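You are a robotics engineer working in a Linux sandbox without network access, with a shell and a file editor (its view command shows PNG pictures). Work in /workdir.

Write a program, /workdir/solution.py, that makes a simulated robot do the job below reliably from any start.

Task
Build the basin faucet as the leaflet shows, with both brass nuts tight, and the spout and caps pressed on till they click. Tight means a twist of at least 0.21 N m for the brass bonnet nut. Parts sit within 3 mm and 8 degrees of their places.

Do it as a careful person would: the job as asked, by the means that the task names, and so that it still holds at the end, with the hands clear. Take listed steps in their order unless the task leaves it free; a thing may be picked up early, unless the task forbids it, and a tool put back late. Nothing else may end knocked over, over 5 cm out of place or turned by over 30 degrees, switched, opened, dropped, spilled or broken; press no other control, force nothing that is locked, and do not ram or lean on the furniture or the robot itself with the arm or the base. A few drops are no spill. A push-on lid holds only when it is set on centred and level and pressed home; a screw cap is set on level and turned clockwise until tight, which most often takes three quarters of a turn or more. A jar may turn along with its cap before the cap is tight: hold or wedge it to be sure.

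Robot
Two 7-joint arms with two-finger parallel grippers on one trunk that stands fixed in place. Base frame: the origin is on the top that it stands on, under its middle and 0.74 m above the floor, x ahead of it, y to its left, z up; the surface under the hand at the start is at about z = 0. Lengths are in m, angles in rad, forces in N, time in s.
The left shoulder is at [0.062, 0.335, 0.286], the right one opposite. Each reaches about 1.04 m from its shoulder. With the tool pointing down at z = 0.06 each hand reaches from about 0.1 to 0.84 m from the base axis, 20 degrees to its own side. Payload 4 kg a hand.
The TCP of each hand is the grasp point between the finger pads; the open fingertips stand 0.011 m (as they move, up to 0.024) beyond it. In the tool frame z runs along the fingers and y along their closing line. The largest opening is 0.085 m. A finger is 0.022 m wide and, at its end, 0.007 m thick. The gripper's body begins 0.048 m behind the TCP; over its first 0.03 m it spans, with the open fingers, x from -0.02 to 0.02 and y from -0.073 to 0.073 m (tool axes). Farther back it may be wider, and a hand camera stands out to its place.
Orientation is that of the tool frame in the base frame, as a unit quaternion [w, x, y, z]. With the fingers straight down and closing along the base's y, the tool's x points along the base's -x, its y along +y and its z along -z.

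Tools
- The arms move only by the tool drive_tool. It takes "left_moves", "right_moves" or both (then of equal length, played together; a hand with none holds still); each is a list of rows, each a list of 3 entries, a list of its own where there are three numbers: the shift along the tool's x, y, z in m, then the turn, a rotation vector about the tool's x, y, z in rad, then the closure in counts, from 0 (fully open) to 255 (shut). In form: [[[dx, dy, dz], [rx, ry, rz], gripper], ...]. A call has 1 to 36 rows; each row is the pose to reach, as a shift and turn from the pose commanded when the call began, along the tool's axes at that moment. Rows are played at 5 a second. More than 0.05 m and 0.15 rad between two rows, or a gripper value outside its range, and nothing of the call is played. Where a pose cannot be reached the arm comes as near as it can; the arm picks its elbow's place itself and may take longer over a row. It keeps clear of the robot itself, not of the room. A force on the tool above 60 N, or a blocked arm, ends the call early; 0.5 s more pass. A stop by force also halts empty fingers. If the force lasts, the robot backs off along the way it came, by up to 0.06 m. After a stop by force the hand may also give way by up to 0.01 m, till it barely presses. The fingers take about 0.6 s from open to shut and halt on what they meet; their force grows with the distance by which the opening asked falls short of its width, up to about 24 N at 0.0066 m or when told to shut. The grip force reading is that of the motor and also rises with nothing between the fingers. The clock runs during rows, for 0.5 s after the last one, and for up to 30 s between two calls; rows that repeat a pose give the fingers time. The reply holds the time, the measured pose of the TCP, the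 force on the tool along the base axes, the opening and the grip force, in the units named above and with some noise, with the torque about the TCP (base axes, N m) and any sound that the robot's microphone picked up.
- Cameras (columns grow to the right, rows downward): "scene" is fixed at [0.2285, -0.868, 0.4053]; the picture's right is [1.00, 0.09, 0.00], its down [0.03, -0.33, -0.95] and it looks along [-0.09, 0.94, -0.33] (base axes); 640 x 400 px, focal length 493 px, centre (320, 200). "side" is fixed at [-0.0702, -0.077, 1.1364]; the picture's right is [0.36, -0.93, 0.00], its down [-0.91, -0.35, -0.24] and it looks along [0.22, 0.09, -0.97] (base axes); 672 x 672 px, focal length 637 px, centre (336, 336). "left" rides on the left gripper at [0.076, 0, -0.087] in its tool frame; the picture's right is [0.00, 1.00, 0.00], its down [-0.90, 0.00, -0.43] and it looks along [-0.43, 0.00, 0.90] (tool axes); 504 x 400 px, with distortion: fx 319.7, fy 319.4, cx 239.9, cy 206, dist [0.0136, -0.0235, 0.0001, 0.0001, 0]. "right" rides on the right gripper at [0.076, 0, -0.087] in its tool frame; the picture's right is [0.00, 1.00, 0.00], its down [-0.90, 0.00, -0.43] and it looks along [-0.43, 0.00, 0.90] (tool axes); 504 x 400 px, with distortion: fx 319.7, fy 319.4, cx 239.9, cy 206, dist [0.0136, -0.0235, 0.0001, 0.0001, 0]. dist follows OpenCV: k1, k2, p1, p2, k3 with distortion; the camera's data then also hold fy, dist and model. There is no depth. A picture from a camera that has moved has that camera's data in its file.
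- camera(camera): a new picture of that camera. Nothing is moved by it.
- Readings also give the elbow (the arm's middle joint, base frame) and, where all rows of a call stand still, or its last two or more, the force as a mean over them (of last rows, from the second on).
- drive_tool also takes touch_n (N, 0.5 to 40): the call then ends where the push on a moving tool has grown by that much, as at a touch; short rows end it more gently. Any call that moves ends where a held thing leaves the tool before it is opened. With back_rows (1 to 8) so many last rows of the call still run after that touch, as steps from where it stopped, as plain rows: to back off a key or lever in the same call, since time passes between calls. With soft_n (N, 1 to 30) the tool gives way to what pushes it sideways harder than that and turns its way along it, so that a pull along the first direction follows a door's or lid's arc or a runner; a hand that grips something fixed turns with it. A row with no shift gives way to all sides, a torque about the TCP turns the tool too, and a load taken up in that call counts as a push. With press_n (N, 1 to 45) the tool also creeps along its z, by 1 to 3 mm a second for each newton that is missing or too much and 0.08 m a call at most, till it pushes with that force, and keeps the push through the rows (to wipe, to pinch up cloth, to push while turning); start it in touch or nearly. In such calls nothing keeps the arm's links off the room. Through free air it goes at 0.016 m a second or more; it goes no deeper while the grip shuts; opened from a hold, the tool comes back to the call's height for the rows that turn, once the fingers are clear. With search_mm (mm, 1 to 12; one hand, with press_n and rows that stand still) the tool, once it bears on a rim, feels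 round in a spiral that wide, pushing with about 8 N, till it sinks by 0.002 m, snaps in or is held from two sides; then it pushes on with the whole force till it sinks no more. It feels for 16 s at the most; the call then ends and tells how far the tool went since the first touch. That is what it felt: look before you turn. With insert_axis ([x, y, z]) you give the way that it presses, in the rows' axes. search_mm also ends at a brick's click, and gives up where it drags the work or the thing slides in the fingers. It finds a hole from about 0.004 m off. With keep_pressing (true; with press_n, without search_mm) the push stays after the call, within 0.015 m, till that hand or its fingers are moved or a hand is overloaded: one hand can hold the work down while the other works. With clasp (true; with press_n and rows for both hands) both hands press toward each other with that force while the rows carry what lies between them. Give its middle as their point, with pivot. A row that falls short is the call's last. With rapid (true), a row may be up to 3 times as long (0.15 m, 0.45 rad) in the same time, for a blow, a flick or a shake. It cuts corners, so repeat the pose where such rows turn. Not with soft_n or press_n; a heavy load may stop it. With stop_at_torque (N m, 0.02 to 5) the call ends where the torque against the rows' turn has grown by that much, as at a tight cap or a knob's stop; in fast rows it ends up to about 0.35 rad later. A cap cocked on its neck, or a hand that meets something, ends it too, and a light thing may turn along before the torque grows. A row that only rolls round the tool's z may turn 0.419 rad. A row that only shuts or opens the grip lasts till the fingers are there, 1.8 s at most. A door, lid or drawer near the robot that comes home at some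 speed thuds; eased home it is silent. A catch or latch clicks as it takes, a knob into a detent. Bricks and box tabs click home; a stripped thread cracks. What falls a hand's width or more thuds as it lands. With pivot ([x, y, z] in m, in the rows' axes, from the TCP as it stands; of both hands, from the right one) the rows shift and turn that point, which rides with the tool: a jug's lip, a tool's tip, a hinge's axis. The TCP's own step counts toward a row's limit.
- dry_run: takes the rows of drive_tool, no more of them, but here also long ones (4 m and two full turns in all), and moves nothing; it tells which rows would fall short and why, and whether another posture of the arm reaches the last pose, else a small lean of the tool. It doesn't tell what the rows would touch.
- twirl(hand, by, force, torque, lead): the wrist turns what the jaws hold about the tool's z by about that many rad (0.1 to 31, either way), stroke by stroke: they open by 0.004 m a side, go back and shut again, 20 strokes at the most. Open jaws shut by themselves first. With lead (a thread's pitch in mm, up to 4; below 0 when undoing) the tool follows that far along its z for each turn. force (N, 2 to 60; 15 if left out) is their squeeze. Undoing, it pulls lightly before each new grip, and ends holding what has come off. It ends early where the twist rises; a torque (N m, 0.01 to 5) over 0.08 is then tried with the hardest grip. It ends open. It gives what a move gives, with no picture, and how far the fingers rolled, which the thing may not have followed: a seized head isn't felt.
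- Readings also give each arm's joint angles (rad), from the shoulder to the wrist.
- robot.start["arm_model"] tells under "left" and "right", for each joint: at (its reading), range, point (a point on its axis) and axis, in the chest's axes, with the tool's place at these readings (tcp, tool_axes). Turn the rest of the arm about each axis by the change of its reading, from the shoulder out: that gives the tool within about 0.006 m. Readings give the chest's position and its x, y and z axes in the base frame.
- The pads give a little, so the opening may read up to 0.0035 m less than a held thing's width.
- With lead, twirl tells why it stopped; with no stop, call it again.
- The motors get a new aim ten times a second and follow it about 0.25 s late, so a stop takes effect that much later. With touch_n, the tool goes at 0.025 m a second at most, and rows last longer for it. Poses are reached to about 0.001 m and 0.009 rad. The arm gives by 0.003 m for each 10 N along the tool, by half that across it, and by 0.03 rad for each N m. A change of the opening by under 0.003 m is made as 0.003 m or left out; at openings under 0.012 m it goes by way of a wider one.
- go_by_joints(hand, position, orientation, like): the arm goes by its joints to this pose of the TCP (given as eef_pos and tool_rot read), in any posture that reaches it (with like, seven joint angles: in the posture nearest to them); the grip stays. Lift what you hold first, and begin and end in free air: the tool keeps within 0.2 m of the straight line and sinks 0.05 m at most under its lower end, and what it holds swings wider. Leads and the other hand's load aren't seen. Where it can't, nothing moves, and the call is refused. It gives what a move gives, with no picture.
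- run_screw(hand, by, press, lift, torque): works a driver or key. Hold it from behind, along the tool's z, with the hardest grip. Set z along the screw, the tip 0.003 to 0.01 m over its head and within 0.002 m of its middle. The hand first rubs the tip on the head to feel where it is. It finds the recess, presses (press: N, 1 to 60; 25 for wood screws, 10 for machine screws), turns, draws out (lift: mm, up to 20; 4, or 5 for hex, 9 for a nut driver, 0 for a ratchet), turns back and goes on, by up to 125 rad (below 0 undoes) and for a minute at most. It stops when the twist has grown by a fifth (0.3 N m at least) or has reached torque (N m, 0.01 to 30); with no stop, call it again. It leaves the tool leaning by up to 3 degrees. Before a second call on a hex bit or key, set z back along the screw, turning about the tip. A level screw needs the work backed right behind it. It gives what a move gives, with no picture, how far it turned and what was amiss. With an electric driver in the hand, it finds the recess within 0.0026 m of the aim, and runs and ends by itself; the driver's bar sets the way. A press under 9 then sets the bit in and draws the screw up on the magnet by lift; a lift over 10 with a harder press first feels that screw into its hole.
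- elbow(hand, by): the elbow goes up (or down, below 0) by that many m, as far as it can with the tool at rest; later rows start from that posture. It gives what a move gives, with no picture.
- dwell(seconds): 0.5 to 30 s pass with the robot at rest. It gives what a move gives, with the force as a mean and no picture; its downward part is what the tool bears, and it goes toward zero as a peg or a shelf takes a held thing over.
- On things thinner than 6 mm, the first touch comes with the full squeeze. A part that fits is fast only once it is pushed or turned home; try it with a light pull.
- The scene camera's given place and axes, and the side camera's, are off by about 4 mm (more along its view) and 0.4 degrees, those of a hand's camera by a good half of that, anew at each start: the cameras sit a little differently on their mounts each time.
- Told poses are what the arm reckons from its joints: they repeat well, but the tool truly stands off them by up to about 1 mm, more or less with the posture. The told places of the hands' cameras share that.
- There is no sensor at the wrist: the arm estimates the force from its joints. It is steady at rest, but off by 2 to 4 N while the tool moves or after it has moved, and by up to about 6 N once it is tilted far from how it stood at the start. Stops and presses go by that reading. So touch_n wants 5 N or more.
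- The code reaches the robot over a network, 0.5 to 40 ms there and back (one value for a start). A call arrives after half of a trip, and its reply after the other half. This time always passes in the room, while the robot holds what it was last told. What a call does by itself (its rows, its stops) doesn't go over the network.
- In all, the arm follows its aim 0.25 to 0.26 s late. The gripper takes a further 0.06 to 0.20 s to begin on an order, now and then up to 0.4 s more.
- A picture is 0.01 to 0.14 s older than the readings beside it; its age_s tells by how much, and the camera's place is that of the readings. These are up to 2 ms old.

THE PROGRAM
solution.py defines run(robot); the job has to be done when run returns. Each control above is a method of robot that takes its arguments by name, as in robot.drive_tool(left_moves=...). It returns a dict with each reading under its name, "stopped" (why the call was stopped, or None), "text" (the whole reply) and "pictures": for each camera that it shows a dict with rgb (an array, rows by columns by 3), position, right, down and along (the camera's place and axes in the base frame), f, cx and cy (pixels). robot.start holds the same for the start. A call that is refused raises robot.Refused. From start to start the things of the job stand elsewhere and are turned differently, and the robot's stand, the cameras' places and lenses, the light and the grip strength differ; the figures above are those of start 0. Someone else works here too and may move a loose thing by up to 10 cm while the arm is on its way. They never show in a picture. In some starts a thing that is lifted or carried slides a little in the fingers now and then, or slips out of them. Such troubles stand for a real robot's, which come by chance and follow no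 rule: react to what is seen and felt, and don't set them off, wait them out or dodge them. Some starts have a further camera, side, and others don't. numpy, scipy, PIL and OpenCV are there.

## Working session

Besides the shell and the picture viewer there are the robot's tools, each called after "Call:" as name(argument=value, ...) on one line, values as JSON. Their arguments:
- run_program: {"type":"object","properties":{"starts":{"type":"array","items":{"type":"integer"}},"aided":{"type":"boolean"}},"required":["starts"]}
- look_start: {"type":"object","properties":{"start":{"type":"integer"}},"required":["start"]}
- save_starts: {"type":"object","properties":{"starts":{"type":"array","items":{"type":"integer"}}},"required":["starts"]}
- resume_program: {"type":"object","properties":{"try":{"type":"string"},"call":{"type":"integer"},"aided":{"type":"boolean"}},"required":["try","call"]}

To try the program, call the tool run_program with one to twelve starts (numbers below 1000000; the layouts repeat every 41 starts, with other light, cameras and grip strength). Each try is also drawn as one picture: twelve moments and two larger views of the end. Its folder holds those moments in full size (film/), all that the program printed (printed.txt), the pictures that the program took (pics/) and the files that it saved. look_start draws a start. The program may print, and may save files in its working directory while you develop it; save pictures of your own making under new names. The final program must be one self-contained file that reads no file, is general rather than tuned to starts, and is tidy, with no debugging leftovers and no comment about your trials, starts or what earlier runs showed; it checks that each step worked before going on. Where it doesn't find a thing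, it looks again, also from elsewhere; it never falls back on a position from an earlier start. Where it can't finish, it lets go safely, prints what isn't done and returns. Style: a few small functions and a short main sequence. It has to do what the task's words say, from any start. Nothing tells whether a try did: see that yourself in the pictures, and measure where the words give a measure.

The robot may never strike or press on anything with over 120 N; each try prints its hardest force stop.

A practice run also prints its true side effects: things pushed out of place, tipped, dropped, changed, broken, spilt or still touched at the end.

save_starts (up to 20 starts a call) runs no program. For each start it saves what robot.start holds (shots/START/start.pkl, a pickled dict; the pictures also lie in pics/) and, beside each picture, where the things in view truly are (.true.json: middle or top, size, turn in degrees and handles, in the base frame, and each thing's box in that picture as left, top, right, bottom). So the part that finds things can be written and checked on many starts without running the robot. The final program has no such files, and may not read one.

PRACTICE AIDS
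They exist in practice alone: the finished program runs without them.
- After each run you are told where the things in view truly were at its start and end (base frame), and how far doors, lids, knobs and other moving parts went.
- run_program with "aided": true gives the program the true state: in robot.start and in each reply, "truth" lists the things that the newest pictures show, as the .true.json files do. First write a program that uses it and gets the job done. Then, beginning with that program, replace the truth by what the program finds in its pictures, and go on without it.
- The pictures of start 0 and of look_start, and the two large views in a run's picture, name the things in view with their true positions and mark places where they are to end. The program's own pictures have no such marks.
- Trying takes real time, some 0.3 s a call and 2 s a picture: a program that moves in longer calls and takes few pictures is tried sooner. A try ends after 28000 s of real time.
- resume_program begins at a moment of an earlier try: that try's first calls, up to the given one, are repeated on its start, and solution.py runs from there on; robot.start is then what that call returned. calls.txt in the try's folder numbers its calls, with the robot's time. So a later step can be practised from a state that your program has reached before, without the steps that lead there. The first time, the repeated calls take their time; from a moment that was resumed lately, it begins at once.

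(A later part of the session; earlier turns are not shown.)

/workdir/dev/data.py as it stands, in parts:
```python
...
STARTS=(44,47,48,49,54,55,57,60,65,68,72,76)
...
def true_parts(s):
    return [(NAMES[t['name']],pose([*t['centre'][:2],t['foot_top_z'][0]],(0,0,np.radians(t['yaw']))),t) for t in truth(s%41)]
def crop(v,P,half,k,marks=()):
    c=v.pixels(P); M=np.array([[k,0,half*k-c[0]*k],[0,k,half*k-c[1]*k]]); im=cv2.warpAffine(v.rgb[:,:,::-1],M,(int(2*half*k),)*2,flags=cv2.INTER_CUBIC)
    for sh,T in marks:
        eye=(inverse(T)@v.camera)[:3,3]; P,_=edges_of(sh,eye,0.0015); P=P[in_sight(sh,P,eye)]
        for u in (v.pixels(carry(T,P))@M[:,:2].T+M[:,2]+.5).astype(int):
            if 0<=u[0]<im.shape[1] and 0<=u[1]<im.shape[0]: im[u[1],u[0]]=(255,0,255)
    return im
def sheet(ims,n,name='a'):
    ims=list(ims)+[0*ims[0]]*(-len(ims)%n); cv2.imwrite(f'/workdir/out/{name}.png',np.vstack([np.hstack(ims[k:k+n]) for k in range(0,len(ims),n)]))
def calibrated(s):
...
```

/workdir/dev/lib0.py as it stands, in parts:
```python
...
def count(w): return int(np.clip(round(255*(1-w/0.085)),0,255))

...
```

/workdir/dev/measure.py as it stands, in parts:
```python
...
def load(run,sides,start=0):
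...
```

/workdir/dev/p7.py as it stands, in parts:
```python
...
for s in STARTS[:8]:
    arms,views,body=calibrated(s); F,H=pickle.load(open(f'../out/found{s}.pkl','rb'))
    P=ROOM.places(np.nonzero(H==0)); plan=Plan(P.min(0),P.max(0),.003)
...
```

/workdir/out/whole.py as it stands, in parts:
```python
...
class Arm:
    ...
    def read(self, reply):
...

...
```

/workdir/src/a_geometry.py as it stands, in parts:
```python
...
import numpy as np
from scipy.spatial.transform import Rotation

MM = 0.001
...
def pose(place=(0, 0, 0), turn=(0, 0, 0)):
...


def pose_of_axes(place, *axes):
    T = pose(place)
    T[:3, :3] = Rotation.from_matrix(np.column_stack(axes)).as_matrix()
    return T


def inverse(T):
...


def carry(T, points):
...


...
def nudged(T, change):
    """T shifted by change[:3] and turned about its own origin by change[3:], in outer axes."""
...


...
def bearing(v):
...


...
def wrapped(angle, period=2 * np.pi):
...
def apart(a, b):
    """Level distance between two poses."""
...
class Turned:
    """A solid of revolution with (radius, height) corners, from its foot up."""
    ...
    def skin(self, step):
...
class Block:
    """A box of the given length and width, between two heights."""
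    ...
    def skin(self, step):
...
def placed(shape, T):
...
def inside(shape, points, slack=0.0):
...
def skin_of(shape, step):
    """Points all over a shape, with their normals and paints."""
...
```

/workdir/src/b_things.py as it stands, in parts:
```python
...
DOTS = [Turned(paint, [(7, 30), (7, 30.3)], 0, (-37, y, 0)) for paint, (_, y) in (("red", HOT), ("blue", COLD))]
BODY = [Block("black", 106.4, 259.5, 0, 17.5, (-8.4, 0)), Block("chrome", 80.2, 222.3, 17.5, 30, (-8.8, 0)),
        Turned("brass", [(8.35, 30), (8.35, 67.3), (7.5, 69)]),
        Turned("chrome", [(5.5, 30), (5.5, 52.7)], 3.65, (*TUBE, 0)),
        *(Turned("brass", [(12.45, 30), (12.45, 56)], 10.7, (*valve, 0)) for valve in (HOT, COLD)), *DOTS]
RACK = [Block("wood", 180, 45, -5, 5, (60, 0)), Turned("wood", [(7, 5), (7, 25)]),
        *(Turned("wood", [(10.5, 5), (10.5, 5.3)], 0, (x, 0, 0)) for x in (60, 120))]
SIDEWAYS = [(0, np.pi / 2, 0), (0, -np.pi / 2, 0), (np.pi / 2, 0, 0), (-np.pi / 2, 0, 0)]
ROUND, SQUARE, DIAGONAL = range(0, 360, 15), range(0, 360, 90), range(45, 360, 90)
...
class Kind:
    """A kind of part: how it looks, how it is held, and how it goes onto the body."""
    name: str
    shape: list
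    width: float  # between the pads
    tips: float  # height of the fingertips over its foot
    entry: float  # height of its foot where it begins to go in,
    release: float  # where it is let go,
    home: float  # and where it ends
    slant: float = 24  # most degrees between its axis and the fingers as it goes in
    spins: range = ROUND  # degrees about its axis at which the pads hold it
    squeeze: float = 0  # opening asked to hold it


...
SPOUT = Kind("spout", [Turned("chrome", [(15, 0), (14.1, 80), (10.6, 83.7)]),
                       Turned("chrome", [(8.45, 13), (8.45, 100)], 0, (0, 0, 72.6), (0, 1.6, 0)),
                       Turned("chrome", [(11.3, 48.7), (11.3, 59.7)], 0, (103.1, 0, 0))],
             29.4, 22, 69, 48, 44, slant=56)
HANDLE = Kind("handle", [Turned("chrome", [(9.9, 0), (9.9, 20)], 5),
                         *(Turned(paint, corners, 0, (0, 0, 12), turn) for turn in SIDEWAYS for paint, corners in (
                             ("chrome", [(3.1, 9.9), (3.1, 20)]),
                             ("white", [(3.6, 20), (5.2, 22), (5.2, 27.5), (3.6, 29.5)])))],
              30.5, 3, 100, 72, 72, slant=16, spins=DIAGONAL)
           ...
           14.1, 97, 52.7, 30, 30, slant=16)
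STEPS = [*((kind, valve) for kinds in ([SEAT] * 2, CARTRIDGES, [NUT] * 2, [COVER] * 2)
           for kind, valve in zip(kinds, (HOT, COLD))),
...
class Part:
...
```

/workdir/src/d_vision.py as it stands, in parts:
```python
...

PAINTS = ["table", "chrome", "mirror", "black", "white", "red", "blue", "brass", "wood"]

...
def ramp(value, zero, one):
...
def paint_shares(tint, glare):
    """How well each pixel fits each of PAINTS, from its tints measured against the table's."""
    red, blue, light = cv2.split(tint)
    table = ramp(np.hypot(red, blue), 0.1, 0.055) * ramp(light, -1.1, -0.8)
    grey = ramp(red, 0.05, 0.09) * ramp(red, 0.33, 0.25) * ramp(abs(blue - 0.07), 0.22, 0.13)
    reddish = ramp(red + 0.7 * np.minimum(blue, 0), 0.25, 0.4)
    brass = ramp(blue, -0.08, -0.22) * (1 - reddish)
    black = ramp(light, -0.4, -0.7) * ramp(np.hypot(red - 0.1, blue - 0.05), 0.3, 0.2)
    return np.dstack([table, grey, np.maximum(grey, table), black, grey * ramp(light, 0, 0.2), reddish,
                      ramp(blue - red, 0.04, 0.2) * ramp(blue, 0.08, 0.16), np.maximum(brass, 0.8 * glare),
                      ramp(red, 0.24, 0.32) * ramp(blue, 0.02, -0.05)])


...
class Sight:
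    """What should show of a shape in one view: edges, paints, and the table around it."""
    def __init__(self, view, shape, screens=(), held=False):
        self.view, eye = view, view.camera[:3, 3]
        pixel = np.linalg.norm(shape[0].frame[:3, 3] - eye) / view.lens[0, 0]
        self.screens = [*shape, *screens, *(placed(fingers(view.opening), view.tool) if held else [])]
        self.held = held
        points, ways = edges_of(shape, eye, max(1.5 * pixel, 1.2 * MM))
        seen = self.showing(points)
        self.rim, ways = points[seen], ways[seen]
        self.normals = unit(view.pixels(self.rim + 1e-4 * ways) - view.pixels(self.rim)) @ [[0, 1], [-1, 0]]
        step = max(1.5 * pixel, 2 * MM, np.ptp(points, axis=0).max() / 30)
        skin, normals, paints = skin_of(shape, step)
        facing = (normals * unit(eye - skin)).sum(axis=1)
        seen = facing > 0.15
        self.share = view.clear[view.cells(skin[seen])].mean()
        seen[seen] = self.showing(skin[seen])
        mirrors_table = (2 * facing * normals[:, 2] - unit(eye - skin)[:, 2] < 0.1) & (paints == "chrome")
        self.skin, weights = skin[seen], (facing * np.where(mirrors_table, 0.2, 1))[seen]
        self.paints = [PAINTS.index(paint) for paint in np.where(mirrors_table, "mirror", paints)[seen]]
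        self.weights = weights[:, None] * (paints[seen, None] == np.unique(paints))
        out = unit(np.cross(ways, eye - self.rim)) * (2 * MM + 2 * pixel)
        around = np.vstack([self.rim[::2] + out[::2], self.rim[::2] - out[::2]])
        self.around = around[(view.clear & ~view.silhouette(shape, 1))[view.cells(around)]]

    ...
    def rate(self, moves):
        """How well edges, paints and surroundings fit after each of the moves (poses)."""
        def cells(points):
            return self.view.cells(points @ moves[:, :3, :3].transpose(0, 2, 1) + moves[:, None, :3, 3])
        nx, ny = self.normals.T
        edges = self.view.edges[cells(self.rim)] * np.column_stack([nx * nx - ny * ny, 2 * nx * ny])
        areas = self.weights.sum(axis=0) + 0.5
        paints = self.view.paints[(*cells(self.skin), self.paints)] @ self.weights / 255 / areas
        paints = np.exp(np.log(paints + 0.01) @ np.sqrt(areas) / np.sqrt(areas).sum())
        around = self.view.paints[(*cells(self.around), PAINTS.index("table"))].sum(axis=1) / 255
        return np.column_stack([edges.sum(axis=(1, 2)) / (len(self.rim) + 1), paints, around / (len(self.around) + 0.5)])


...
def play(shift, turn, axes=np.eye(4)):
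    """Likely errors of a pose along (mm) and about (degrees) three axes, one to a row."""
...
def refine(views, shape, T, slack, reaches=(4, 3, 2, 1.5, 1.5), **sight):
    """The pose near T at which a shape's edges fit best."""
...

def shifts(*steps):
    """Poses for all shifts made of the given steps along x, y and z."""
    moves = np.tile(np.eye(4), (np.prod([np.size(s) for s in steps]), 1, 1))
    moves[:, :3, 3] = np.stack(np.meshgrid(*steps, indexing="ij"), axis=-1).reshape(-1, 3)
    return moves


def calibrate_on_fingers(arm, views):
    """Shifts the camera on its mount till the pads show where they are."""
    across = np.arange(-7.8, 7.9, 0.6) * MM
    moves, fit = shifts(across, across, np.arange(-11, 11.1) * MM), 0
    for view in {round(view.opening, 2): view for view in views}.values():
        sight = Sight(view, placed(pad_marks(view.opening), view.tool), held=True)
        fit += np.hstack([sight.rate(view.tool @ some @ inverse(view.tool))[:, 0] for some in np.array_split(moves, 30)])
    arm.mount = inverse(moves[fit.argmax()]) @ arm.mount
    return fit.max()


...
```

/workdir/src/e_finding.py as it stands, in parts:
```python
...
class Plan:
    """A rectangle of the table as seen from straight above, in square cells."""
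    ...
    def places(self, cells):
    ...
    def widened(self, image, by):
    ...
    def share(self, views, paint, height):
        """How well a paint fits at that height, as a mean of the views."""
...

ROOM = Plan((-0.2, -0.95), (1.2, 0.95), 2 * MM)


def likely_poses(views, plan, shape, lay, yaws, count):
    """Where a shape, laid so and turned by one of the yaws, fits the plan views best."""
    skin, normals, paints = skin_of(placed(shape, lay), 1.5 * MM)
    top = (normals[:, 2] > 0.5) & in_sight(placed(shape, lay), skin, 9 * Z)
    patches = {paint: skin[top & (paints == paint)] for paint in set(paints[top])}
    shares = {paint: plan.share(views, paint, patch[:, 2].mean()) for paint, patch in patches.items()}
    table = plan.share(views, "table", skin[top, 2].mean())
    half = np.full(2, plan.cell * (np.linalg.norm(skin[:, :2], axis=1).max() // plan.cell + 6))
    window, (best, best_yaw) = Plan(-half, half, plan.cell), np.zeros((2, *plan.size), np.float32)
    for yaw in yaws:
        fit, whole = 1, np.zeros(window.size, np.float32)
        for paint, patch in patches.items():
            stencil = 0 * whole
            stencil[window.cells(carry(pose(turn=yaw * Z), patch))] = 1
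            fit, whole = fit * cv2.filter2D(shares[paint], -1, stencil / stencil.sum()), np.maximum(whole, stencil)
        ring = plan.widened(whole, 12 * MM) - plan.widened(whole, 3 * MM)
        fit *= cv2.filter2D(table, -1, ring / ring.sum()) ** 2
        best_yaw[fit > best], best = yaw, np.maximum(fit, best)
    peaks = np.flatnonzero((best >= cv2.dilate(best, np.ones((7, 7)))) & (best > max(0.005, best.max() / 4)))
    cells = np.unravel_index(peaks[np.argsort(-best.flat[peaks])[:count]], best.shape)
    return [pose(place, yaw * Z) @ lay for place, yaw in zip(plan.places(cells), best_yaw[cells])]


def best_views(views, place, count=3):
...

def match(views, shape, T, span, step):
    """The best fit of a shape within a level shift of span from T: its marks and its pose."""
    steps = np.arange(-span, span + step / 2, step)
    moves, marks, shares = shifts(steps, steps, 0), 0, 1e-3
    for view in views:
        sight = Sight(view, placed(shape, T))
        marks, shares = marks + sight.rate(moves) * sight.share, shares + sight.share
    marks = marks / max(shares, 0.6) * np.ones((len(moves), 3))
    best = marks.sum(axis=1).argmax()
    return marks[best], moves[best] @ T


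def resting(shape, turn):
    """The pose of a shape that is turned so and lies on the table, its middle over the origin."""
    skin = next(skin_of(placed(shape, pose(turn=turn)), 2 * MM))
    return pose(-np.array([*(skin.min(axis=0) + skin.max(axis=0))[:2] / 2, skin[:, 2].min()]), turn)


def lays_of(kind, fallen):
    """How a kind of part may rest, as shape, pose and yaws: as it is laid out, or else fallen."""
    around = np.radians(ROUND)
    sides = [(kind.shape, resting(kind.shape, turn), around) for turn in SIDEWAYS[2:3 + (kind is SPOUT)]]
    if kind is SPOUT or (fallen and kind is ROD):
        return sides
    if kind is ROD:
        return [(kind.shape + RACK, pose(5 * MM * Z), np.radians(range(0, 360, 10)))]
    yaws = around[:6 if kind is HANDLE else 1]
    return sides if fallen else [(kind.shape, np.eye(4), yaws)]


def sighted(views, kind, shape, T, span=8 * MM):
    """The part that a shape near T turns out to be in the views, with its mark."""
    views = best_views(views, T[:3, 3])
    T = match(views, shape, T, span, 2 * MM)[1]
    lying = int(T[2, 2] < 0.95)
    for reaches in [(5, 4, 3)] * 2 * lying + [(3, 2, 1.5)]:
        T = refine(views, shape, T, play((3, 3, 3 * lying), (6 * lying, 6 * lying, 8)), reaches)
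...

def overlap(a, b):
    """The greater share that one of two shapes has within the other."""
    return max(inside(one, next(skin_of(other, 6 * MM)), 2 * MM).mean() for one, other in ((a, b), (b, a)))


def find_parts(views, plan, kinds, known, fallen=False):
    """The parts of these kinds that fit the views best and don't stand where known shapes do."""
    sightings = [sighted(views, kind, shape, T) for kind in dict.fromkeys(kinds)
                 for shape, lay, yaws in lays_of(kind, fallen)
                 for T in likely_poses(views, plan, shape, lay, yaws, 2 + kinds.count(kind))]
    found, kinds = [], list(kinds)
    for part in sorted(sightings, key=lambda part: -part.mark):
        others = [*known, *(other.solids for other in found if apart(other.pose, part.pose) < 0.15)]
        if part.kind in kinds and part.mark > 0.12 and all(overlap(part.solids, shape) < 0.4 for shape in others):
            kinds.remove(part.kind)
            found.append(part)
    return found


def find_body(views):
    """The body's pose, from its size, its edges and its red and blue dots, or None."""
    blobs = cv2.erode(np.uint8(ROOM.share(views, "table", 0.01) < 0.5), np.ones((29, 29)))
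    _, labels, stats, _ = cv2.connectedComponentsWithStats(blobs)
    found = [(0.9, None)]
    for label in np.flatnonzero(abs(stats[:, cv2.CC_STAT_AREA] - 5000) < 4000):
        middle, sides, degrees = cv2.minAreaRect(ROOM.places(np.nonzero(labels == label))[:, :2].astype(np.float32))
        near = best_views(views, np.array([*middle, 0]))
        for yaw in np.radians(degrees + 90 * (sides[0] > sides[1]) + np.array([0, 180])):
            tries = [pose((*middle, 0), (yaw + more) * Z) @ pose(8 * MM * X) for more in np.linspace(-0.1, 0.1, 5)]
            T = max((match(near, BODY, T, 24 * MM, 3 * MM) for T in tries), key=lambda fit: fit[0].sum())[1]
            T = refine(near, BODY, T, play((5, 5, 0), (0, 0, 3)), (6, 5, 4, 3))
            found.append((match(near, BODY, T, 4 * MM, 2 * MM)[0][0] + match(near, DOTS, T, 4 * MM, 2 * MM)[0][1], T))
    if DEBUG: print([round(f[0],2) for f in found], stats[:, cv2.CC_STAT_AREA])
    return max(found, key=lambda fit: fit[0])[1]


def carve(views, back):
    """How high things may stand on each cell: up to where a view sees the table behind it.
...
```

View /workdir/out/a.png

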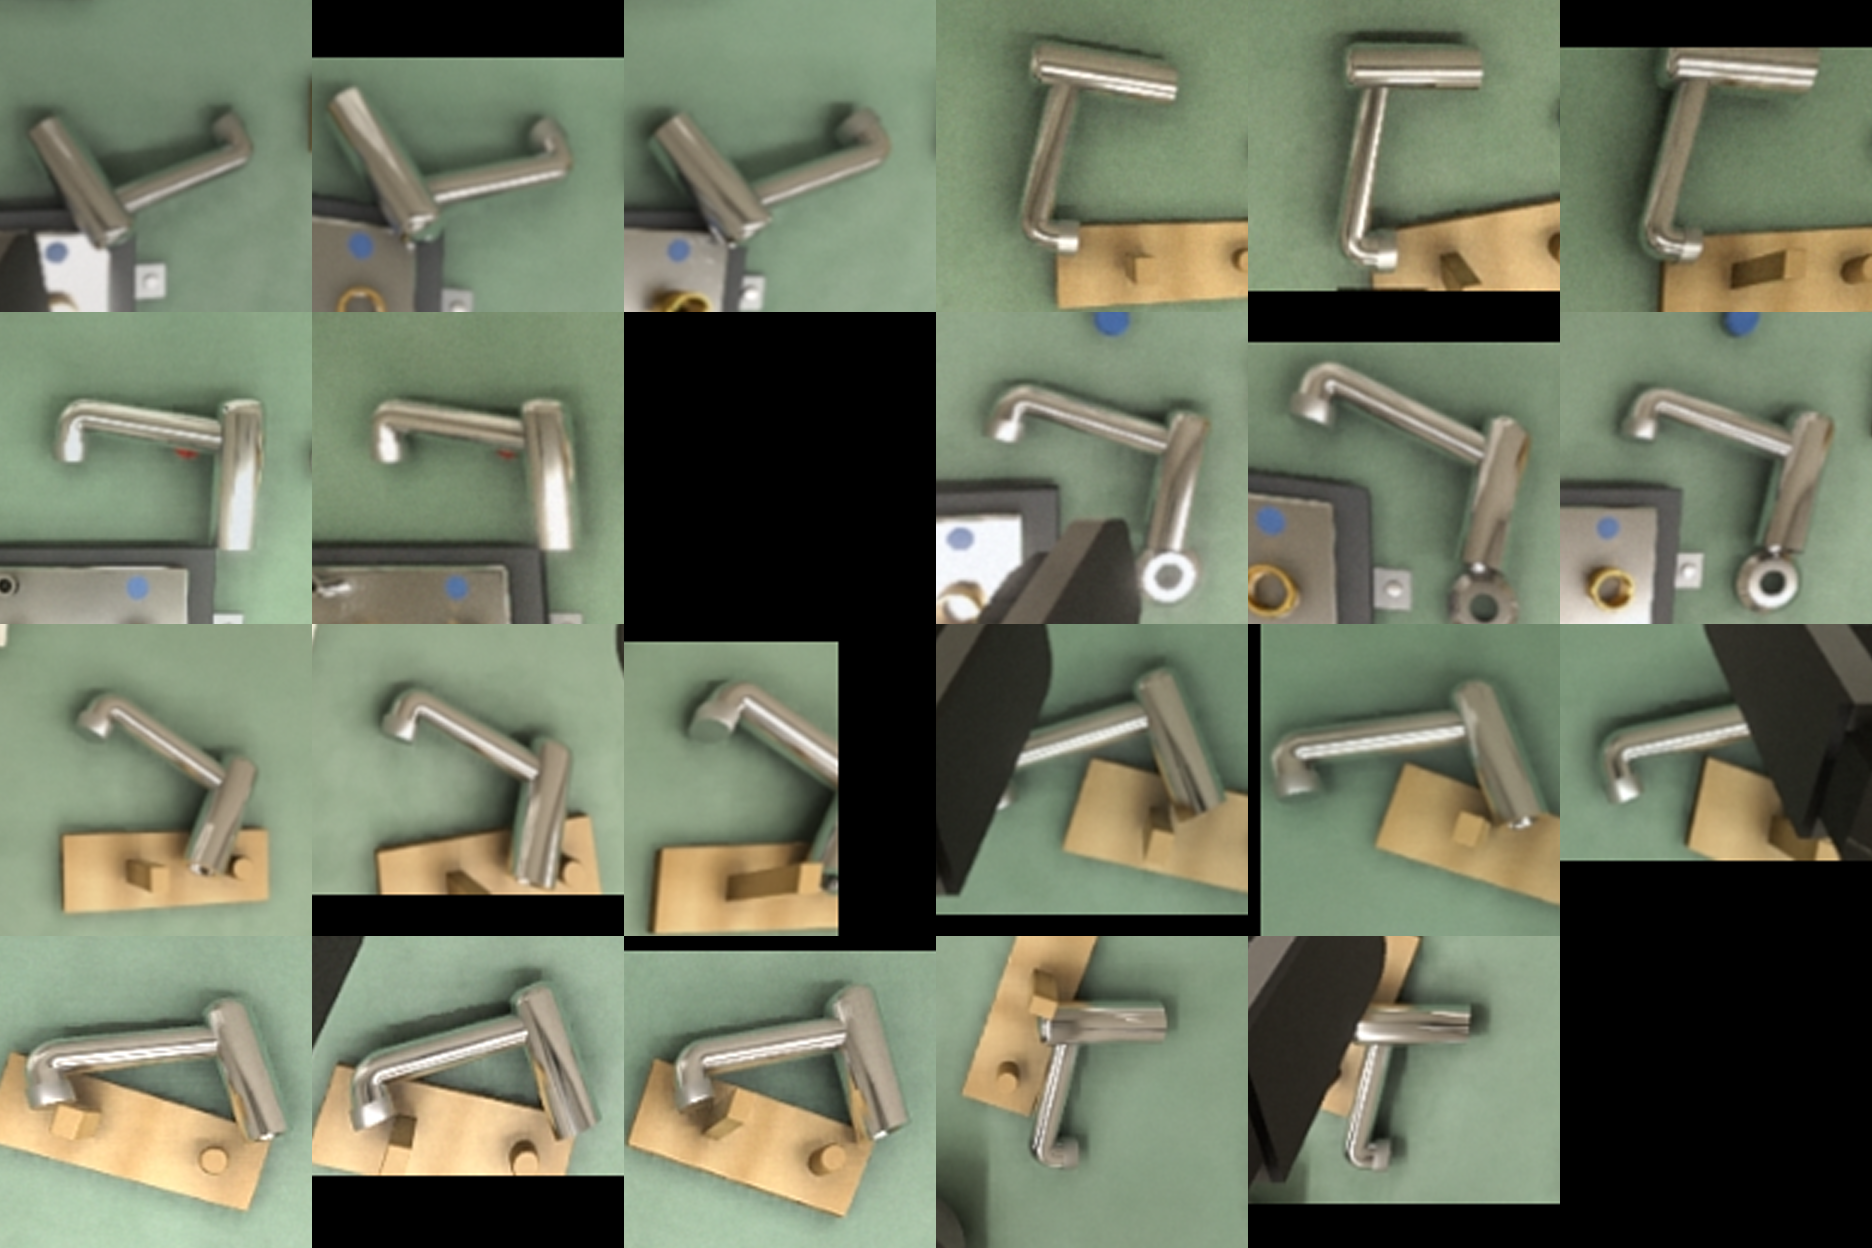

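```bash
cd /workdir && python - <<'E'
s=open('src/d_vision.py').read()
s=s.replace('"brass", "wood"]','"brass"]')
s=s.replace("""    brass = ramp(blue, -0.08, -0.22) * (1 - reddish)
""","""    brass = np.maximum(ramp(blue, -0.08, -0.22), ramp(red, 0.27, 0.35) * ramp(blue, 0, -0.07)) * (1 - reddish)
""")
s=s.replace("""np.maximum(brass, 0.8 * glare),
                      ramp(red, 0.24, 0.32) * ramp(blue, 0.02, -0.05)])""","np.maximum(brass, 0.8 * glare)])")
s=s.replace("""        self.around = around[""","""        self.grounds = [PAINTS.index(paint) for paint in {"table", "brass", "black"} - set(paints)]
        self.around = around[""")
s=s.replace("""        around = self.view.paints[(*cells(self.around), PAINTS.index("table"))].sum(axis=1) / 255
""","""        around = self.view.paints[cells(self.around)][..., self.grounds].max(axis=2).sum(axis=1) / 255
""")
open('src/d_vision.py','w').write(s)

s=open('src/b_things.py').read()
i=s.index('RACK = ['); j=s.index('SIDEWAYS =')
s=s[:i]+s[j:]
s=s.replace('''    width: float  # between the pads
    tips: float  # height of the fingertips over its foot
    entry: float  # height of its foot where it begins to go in,
    release: float  # where it is let go,
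    home: float  # and where it ends''','''    width: float = 0  # between the pads
    tips: float = 0  # height of the fingertips over its foot
    entry: float = 0  # height of its foot where it begins to go in,
    release: float = 0  # where it is let go,
    home: float = 0  # and where it ends''')
s=s.replace('''STEPS = [''','''RACK = Kind("rack", [Block("brass", 180, 45, 0, 10, (60, 0)), Turned("brass", [(7, 10), (7, 30)]),  # holds the rod
                     *(Turned("brass", [(10.5, 10), (10.5, 10.3)], 0, (x, 0, 0)) for x in (60, 120))])
STAND = Kind("stand", [Block("brass", 140, 51, 0, 8.7), Block("brass", 16, 16, 8.7, 71, (-21, 0)),
                       Turned("brass", [(7.2, 8.7), (7.2, 30.6)], 0, (48, 0, 0))])
STEPS = [''')
open('src/b_things.py','w').write(s)

s=open('src/e_finding.py').read()
i=s.index('def match('); j=s.index('def resting(')
s=s[:i]+'''def match(views, shape, T, slack, rounds):
    """The pose about T at which a shape fits best, found by ever closer tries, and its marks."""
    dice = np.random.default_rng(0)
    for scale in [*0.6 ** np.arange(rounds), 0]:
        changes = dice.normal(size=(160 if scale else 1, 6)) * scale @ slack
        sights = [Sight(view, placed(shape, T)) for view in views]
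        middle = np.mean([solid.frame[:3, 3] for solid in placed(shape, T)], axis=0)
        moves = pose(middle) @ poses(changes[:, :3], changes[:, 3:]) @ pose(-middle)
        marks = sum((sight.rate(moves) * sight.share for sight in sights), 0 * changes[:, :3])
        best = changes[np.argsort(-marks.sum(axis=1))[:4]].mean(axis=0)
        T = nudged(pose(middle), best) @ pose(-middle) @ T
    return T, marks[0] / max(sum(sight.share for sight in sights), 0.6)


'''+s[j:]
i=s.index('def lays_of('); j=s.index('def overlap(')
s=s[:i]+'''def lays_of(kind, fallen):
    """How a kind of thing may rest, as poses and yaws: as it is laid out, or else fallen."""
    if fallen or kind is SPOUT:
        return [(resting(kind.shape, turn), np.radians(ROUND)) for turn in SIDEWAYS[2:3 + (kind is SPOUT)]]
    return [(np.eye(4), np.radians({RACK: range(0, 360, 10), STAND: ROUND, HANDLE: ROUND[:6]}.get(kind, [0])))]


def sighted(views, kind, T, reach=4):
    """The part that a thing of this kind near T turns out to be in the views, with its mark."""
    views = best_views(views, T[:3, 3])
    lying = int(T[2, 2] < 0.95)
    T = match(views, kind.shape, T, play((reach, reach, 5 * lying), (8 * lying, 8 * lying, 7)), 2 + 3 * lying)[0]
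    T = refine(views, kind.shape, T, play((1, 1, lying), (lying, lying, 2)), (2, 1.5))
    edges, paints, around = match(views, kind.shape, T, np.eye(6), 0)[1]
    return Part(kind, T, (edges + 0.3) * paints * around ** 2)


'''+s[j:]
s=s.replace('''[sighted(views, kind, shape, T) for kind in dict.fromkeys(kinds)
                 for shape, lay, yaws in lays_of(kind, fallen)
                 for T in likely_poses(views, plan, shape, lay, yaws, 2 + kinds.count(kind))]''','''[sighted(views, kind, T) for kind in dict.fromkeys(kinds) for lay, yaws in lays_of(kind, fallen)
                 for T in likely_poses(views, plan, kind.shape, lay, yaws, 2 + kinds.count(kind))]''')
s=s.replace("next(skin_of(other, 6 * MM)), 2 * MM).mean()","next(skin_of(other, 6 * MM)), 4 * MM).mean()")
s=s.replace("""    table = plan.share(views, "table", skin[top, 2].mean())
""","""    ground = sum(plan.share(views, paint, skin[top, 2].mean()) for paint in {"table", "brass", "black"} - set(paints))
""")
s=s.replace("cv2.filter2D(table, -1, ring","cv2.filter2D(np.minimum(ground, 1), -1, ring")
s=s.replace("""        best_yaw[fit > best], best = yaw, np.maximum(fit, best)
    peaks = np.flatnonzero((best >= cv2.dilate(best, np.ones((7, 7)))) & (best > max(0.005, best.max() / 4)))
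    cells = np.unravel_index(peaks[np.argsort(-best.flat[peaks])[:count]], best.shape)
    return [pose(place, yaw * Z) @ lay for place, yaw in zip(plan.places(cells), best_yaw[cells])]
""","""        cells = np.nonzero((fit >= cv2.dilate(fit, np.ones((15, 15)))) & (fit > max(0.005, fit.max() / 2)))
        peaks += [(fit, yaw, place) for fit, place in zip(fit[cells], plan.places(cells))]
    kept = []
    for _, yaw, place in sorted(peaks, key=lambda peak: -peak[0])[:60]:
        if all(np.linalg.norm(place - other) > 0.025 or abs(wrapped(yaw - turned)) > 2 for turned, other in kept):
            kept.append((yaw, place))
    return [pose(place, yaw * Z) @ lay for yaw, place in kept[:count]]
""")
s=s.replace("window, (best, best_yaw) = Plan(-half, half, plan.cell), np.zeros((2, *plan.size), np.float32)","window, peaks = Plan(-half, half, plan.cell), []")
s=s.replace("fit.max() / 2","fit.max() / 4")
i=s.index('            tries = [pose'); j=s.index('    return max(found, key')
s=s[:i]+'''            T, marks = match(near, BODY, pose((*middle, 0), yaw * Z) @ pose(8 * MM * X), play((12, 12, 0), (0, 0, 4)), 5)
            found.append((marks[0] + match(near, DOTS, T, play((2, 2, 0), (0, 0, 0)), 1)[1][1], T))
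    if DEBUG: print(np.round([f[0] for f in found],2),end=' ')
'''+s[j:]
s=s.replace("found = [(0.9, None)]","found = [(0.6, None)]")
open('src/e_finding.py','w').write(s)

s=open('src/a_geometry.py').read()
s=s.replace('''def pose_of_axes(''','''def poses(places, turns):
    T = np.tile(np.eye(4), (len(places), 1, 1))
    T[:, :3, :3], T[:, :3, 3] = Rotation.from_rotvec(turns).as_matrix(), places
    return T


def pose_of_axes(''')
open('src/a_geometry.py','w').write(s)
s=open('src/d_vision.py').read()
i=s.index('def shifts('); j=s.index('def calibrate_on_fingers')
s=s[:i]+s[j:]
s=s.replace("""    moves, fit = shifts(across, across, np.arange(-11, 11.1) * MM), 0""","""    shifts = np.array(list(itertools.product(across, across, np.arange(-11, 11.1) * MM)))
    moves, fit = poses(shifts, 0 * shifts), 0""")
open('src/d_vision.py','w').write(s)
E
cd dev && cat > p5.py <<'E'
from data import *
ims=[]; whole.DEBUG=1
for s in (map(int,sys.argv[1:]) if sys.argv[1:] else STARTS):
    arms,views,body=calibrated(s); TP=true_parts(s); t=time.time()
    b=find_body(views); H=carve(views,-body[:3,0]); t0=time.time()
    P=ROOM.places(np.nonzero(H==0)); plan=Plan(P.min(0),P.max(0),.003)
    F=find_parts(views,plan,[RACK,STAND]+[k for k,_ in STEPS[:-1]],[placed(BODY,body)]); t1=time.time(); out=[]
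    for p in F:
        if p.kind is STAND: out.append(f'stand {p.mark:.2f} {np.degrees(bearing((inverse(body)@p.pose)[:3,0])):.0f}'); continue
        P=carry(p.pose,np.array([.052,0,.042])*(p.kind is SPOUT))
        d,n,tt=min((np.linalg.norm(np.array(t_['centre'][:2])-P[:2]),n.replace('rod','rack'),t_['tilt']) for n,_,t_ in TP)
        if n!=p.kind.name or d>.012 or p.mark<.3 or p.kind is SPOUT: out.append(f'{p.kind.name}:{n if n!=p.kind.name else ""} {d*1e3:.0f}mm m{p.mark:.2f}'+(f' tilt {np.degrees(np.arccos(p.pose[2,2])):.0f}/{tt}' if p.kind is SPOUT else ''))
    print(s,b is not None and round(apart(b,body)*1e3,1),len(F),np.round([t0-t,t1-t0],1),out)
    pickle.dump((F,H),open(f'../out/found{s}.pkl','wb'))
E
time python p5.py
```

```text
[0.6  0.92 0.36] 44 0.3 16 [ 2.8 11.2] ['spout: 4mm m0.45 tilt 92/90']
[0.6  0.28 1.34] 47 0.5 17 [3.1 7.9] ['rack:seat 117mm m0.70', 'stand 0.50 90', 'spout:cover 119mm m0.33 tilt 88/0', 'cover:handle 270mm m0.29']
[0.6  1.49 0.31] 48 0.1 14 [ 2.1 11.5] ['spout: 3mm m0.38 tilt 81/90', 'cover:red cartridge 84mm m0.28']
[0.6  1.21 0.28] 49 0.7 16 [ 3.4 10.2] ['stand 0.40 90', 'spout: 5mm m0.37 tilt 89/79', 'cover:handle 148mm m0.30']
[0.6  0.92 0.27] 54 0.1 16 [ 2.8 11.8] ['spout: 7mm m0.41 tilt 87/90']
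[0.6  0.91 0.28] 55 0.5 15 [ 2.7 10.8] ['spout: 1mm m0.44 tilt 91/90']
[0.6  1.37 0.34] 57 0.1 16 [2.1 8.8] ['spout: 2mm m0.36 tilt 92/97', 'cover: 158mm m0.30', 'cover:handle 374mm m0.27']
[0.6  1.38 0.34] 60 0.4 16 [3.2 8.5] ['spout: 0mm m0.40 tilt 101/103', 'cover:blue cartridge 57mm m0.31']
[0.6  1.49 0.29] 65 0.5 16 [2.1 9. ] ['spout: 1mm m0.40 tilt 99/99']
[0.6  0.88 0.27] 68 0.8 16 [2.7 8.1] ['spout: 3mm m0.43 tilt 91/90', 'cover:handle 121mm m0.26']
[0.6  0.31 1.51] 72 0.4 16 [ 2.2 10.1] ['spout:cover 181mm m0.34 tilt 85/0', 'cover:bushing 333mm m0.24', 'cover:collar 359mm m0.16']
[0.6  0.91 0.29] 76 0.1 16 [2.3 9.6] ['spout:handle 141mm m0.37 tilt 88/0']
real	2m40.690s
user	2m57.542s
sys	0m5.313s
```

```bash
cd /workdir/dev && python -m cProfile -s tottime p5.py 72 | head -24
```

```text
[0.6  0.31 1.51] 72 0.4 16 [1.9 9.5] ['spout:cover 181mm m0.34 tilt 85/0', 'cover:bushing 333mm m0.24', 'cover:collar 359mm m0.16']
         5856514 function calls (5840414 primitive calls) in 12.934 seconds

   Ordered by: internal time

   ncalls  tottime  percall  cumtime  percall filename:lineno(function)
     1350    1.390    0.001    1.390    0.001 {warpPerspective}
      254    1.211    0.005    1.211    0.005 {filter2D}
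    64121    0.804    0.000    0.804    0.000 whole.py:47(carry)
    56502    0.463    0.000    0.463    0.000 {method 'reduce' of 'numpy.ufunc' objects}
     9570    0.409    0.000    0.925    0.000 whole.py:455(pixels)
     1350    0.330    0.000    1.776    0.001 whole.py:614(drawn)
     3758    0.328    0.000    0.432    0.000 whole.py:106(holds)
    28370    0.315    0.000    1.201    0.000 whole.py:92(ring_points)
      645    0.312    0.000    5.376    0.008 whole.py:490(__init__)
    57596    0.309    0.000    0.309    0.000 _methods.py:98(_clip)
      532    0.304    0.001    1.489    0.003 whole.py:520(rate)
     1596    0.260    0.000    1.130    0.001 whole.py:522(cells)
    18747    0.236    0.000    0.817    0.000 numeric.py:1556(cross)
    58060    0.222    0.000    0.314    0.000 _shape_base_impl.py:628(column_stack)
    22186    0.219    0.000    0.829    0.000 whole.py:87(line_points)
    29674    0.217    0.000    0.327    0.000 function_base.py:26(linspace)
      268    0.216    0.001    0.216    0.001 {GaussianBlur}
   112878    0.199    0.000    0.316    0.000 numeric.py:1420(normalize_axis_tuple)
```

```bash
cd /workdir && python - <<'E'
s=open('src/e_finding.py').read()
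s=s.replace("""    ground = sum(plan.share(views, paint, skin[top, 2].mean()) for paint in {"table", "brass", "black"} - set(paints))
""","""    table = plan.share(views, "table", skin[top, 2].mean())
    bulky = plan.widened(1 - plan.widened(np.uint8(table > 0.5), 0.045), 0.05)
""")
s=s.replace("cv2.filter2D(np.minimum(ground, 1), -1, ring / ring.sum()) ** 2","cv2.filter2D(table, -1, ring / ring.sum()) ** 2 * (1 - bulky)")
s=s.replace("2 + kinds.count(kind))]","2 + 2 * kinds.count(kind))]")
open('src/e_finding.py','w').write(s)
s=open('src/d_vision.py').read()
s=s.replace("""        self.grounds = [PAINTS.index(paint) for paint in {"table", "brass", "black"} - set(paints)]
""","""        self.grounds = np.array([GROUNDS.get(paint, 0) * (paint not in paints) for paint in PAINTS]) / 255
""")
s=s.replace("self.view.paints[cells(self.around)][..., self.grounds].max(axis=2).sum(axis=1) / 255","np.minimum(self.view.paints[cells(self.around)] @ self.grounds, 1).sum(axis=1)")
s=s.replace('"blue", "brass"]\n','"blue", "brass"]\nGROUNDS = {"table": 1, "brass": 0.7, "black": 0.7}  # what a thing may be seen against; wood counts as brass\n')
open('src/d_vision.py','w').write(s)
E
cd dev; time python p5.py
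```

```text
[0.6  0.92 0.36] 44 0.3 17 [ 2.7 12. ] ['stand 0.55 90', 'spout: 4mm m0.45 tilt 92/90']
[0.6  0.28 1.34] 47 0.5 17 [ 2.8 12.4] ['rack:seat 117mm m0.70', 'stand 0.50 90', 'spout: 11mm m0.27 tilt 94/65']
[0.6  1.49 0.32] 48 0.1 15 [ 2.4 13.4] ['spout: 3mm m0.34 tilt 87/90']
[0.6  1.21 0.28] 49 0.7 16 [ 3.1 11.9] ['stand 0.40 90', 'spout: 5mm m0.38 tilt 89/79']
[0.6  0.92 0.27] 54 0.1 17 [ 3.  10.3] ['stand 0.56 90', 'spout: 8mm m0.42 tilt 87/90']
[0.6  0.91 0.28] 55 0.5 15 [2.9 9.9] ['spout: 1mm m0.44 tilt 91/90']
[0.6  1.36 0.34] 57 0.1 15 [ 3.1 10.3] ['collar:nut 2mm m0.49', 'spout: 1mm m0.37 tilt 95/97']
[0.6  1.39 0.34] 60 0.4 16 [ 3.1 11. ] ['spout: 2mm m0.22 tilt 95/103']
[0.6  1.49 0.29] 65 0.5 16 [ 2.5 10.3] ['spout:blue cartridge 141mm m0.13 tilt 91/0']
[0.6  0.89 0.27] 68 0.8 16 [2.5 8.5] ['spout: 3mm m0.43 tilt 91/90']
[0.6  0.31 1.51] 72 0.4 16 [1.8 8.7] ['spout:bushing 238mm m0.13 tilt 91/0']
[0.6  0.91 0.29] 76 0.1 16 [1.7 8.5] ['spout: 3mm m0.40 tilt 84/80']
real	2m51.306s
user	3m4.991s
sys	0m3.735s
```

```bash
cd /workdir && python - <<'E'
s=open('src/e_finding.py').read()
s=s.replace("plan.widened(1 - plan.widened(np.uint8(table > 0.5), 0.045), 0.05)","plan.widened(1 - plan.widened(np.uint8(table > 0.5), 0.06), 0.065)")
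s=s.replace("np.linalg.norm(place - other) > 0.025 or","np.linalg.norm(place - other) > 0.7 * half[0] or")
s=s.replace("sorted(peaks, key=lambda peak: -peak[0])[:60]","sorted(peaks, key=lambda peak: -peak[0])[:200]")
s=s.replace("""    return [(np.eye(4), np.radians({""","""    return [(resting(kind.shape, 0 * Z), np.radians({""")
i=s.index("    found, kinds = [], list(kinds)"); j=s.index("def find_body")
s=s[:i]+'''    places = []
    for part in sorted(sightings, key=lambda part: -part.mark):
        if part.mark > FAINT and not any(overlap(part.solids, shape) for shape in known):
            near = [place for place in places if apart(place[0].pose, part.pose) < 0.2]
            same = next((place for place in near if overlap(part.solids, place[0].solids)), None)
            places.append([part]) if same is None else same.append(part)
    choices = [[next((part for part in place if part.kind is kind), Part(kind, None)) for place in places] for kind in kinds]
    worth = np.array([[max(part.mark - FAINT, 0) for part in row] for row in choices])
    return [choices[i][j] for i, j in zip(*linear_sum_assignment(-worth)) if worth[i, j]]


'''+s[j:]
s=s.replace('''    """The greater share that one of two shapes has within the other."""
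    return max(inside(one, next(skin_of(other, 6 * MM)), 4 * MM).mean() for one, other in ((a, b), (b, a)))''','''    """Whether much of one of two shapes lies within the other."""
    return any(inside(one, next(skin_of(other, 6 * MM)), 4 * MM).mean() > 0.4 for one, other in ((a, b), (b, a)))''')
s=s.replace("ROOM = Plan((-0.2, -0.95), (1.2, 0.95), 2 * MM)","ROOM = Plan((-0.2, -0.95), (1.2, 0.95), 2 * MM)\nFAINT = 0.12  # the mark under which a sighting counts for nothing")
open('src/e_finding.py','w').write(s)
s=open('src/a_geometry.py').read()
s=s.replace("from scipy.spatial.transform","from scipy.optimize import linear_sum_assignment\nfrom scipy.spatial.transform")
open('src/a_geometry.py','w').write(s)
E
cd dev; (python p5.py 44 47 48 49 54 55 > ../out/l1 & python p5.py 57 60 65 68 72 76 > ../out/l2; wait; cat ../out/l1 ../out/l2)
```

```text
[0.6  0.92 0.36] 44 0.3 17 [ 3.3 11.7] ['stand 0.55 90', 'spout: 4mm m0.45 tilt 92/90']
[0.6  0.28 1.34] 47 0.5 17 [ 3.9 11.4] ['rack:seat 117mm m0.68', 'stand 0.50 90', 'spout: 11mm m0.27 tilt 94/65']
[0.6  1.49 0.32] 48 0.1 16 [ 2.5 11.8] ['stand 0.26 93', 'spout: 3mm m0.34 tilt 87/90']
[0.6  1.21 0.28] 49 0.7 16 [ 3.5 11.7] ['stand 0.40 90', 'spout: 5mm m0.38 tilt 89/79']
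[0.6  0.92 0.27] 54 0.1 17 [ 4.  14.7] ['stand 0.56 90', 'spout: 8mm m0.42 tilt 87/90']
[0.6  0.91 0.28] 55 0.5 16 [ 2.8 15. ] ['stand 0.54 90', 'spout: 1mm m0.44 tilt 91/90']
[0.6  1.36 0.34] 57 0.1 17 [ 3.4 11.3] ['stand 0.44 90', 'spout: 1mm m0.37 tilt 95/97']
[0.6  1.39 0.34] 60 0.4 17 [ 3.3 12.6] ['stand 0.24 92', 'spout: 2mm m0.22 tilt 95/103']
[0.6  1.49 0.29] 65 0.5 17 [ 2.4 12.1] ['stand 0.25 72', 'spout:blue cartridge 141mm m0.13 tilt 91/0']
[0.6  0.89 0.27] 68 0.8 17 [ 3.2 12.7] ['stand 0.53 90', 'spout: 3mm m0.43 tilt 91/90']
[0.6  0.31 1.51] 72 0.4 17 [ 3.8 12.4] ['stand 0.18 73', 'spout:bushing 341mm m0.14 tilt 93/0']
[0.6  0.91 0.29] 76 0.1 16 [ 2.8 14.9] ['spout: 3mm m0.40 tilt 84/80']
```

```bash
cd /workdir && python - <<'E'
s=open('src/e_finding.py').read()
s=s.replace("""    table = plan.share(views, "table", skin[top, 2].mean())
    bulky = plan.widened(1 - plan.widened(np.uint8(table > 0.5), 0.06), 0.065)
""","""    grounds = [worth * plan.share(views, paint, skin[top, 2].mean()) for paint, worth in GROUNDS.items() if paint not in paints]
    bulky = plan.widened(1 - plan.widened(np.uint8(grounds[0] > 0.5), 0.06), 0.065)
""")
s=s.replace("cv2.filter2D(table, -1, ring / ring.sum()) ** 2","cv2.filter2D(np.max(grounds, axis=0), -1, ring / ring.sum()) ** 2")
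open('src/e_finding.py','w').write(s)
s=open('src/d_vision.py').read()
s=s.replace('"brass": 0.7, "black": 0.7}','"brass": 0.8, "black": 0.7, "chrome": 0.6}')
s=s.replace("ramp(np.hypot(red - 0.1, blue - 0.05), 0.3, 0.2)","ramp(np.hypot(red - 0.2, blue), 0.45, 0.3)")
s=s.replace("np.minimum(self.view.paints[cells(self.around)] @ self.grounds, 1).sum(axis=1)","(self.view.paints[cells(self.around)] * self.grounds).max(axis=2).sum(axis=1)")
open('src/d_vision.py','w').write(s)
s=open('src/b_things.py').read()
s=s.replace('Turned("brass", [(10.5, 10), (10.5, 10.3)]','Turned("black", [(10.5, 10), (10.5, 10.3)]')
open('src/b_things.py','w').write(s)
E
cd dev; (python p5.py 44 47 48 49 54 55 > ../out/l1 & python p5.py 57 60 65 68 72 76 > ../out/l2; wait; cat ../out/l1 ../out/l2)
```

```text
[0.6  0.92 0.38] 44 0.3 17 [ 4.1 14.6] ['stand 0.55 90', 'spout: 3mm m0.42 tilt 91/90']
[0.6  0.28 1.34] 47 0.5 17 [ 2.6 13.8] ['stand 0.53 90', 'spout:cover 109mm m0.28 tilt 77/0']
[0.6  1.49 0.32] 48 0.1 17 [ 3.5 15.8] ['stand 0.33 93', 'spout: 4mm m0.31 tilt 87/90']
[0.6  1.21 0.28] 49 0.7 16 [ 3.3 14.1] ['stand 0.43 90', 'spout: 5mm m0.37 tilt 90/79']
[0.6  0.92 0.29] 54 0.1 17 [ 2.6 12.3] ['stand 0.57 90', 'spout: 8mm m0.41 tilt 87/90']
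[0.6  0.91 0.28] 55 0.5 16 [ 3.3 16. ] ['stand 0.55 90', 'spout: 1mm m0.43 tilt 91/90']
[0.6  1.36 0.34] 57 0.1 17 [ 4.1 15.7] ['stand 0.45 90', 'spout: 2mm m0.35 tilt 93/97']
[0.6  1.39 0.34] 60 0.4 17 [ 3.5 16.6] ['stand 0.29 92', 'spout: 0mm m0.32 tilt 101/103']
[0.6  1.49 0.29] 65 0.5 17 [ 3.6 15.1] ['stand 0.31 72', 'spout: 0mm m0.37 tilt 98/99']
[0.6  0.89 0.27] 68 0.8 17 [ 3.  13.8] ['stand 0.51 90', 'spout: 3mm m0.43 tilt 92/90']
[0.6  0.31 1.51] 72 0.4 17 [ 2.6 15.8] ['stand 0.25 73', 'cover:bushing 332mm m0.17', 'spout:cover 171mm m0.27 tilt 80/0']
[0.6  0.91 0.3 ] 76 0.1 17 [ 3.4 14.9] ['stand 0.43 71', 'spout: 1mm m0.42 tilt 81/80']
```

```bash
cd /workdir/dev && cat > p8.py <<'E'
from data import *
ims=[]
for s in (47,72,54):
    arms,views,body=calibrated(s); F,H=pickle.load(open(f'../out/found{s}.pkl','rb'))
    P=ROOM.places(np.nonzero(H==0)); plan=Plan(P.min(0),P.max(0),.003)
    for lay,yaws in lays_of(SPOUT,False):
        for T in likely_poses(views,plan,SPOUT.shape,lay,yaws,3):
            p=sighted(views,SPOUT,T); v=best_views(views,T[:3,3])[0]; m=match(best_views(views,T[:3,3]),SPOUT.shape,p.pose,np.eye(6),0)[1]
            im=crop(v,carry(p.pose,np.array([.04,0,.05])),65,2.2,[(SPOUT.shape,p.pose)]); cv2.putText(im,f'{p.mark:.2f} {m.round(2)}',(2,14),0,.5,(0,255,255)); ims.append(im)
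        ims+=[0*ims[0]]*(-len(ims)%3)
sheet(ims,6)
E
python p8.py
```

```text
(no output)
```

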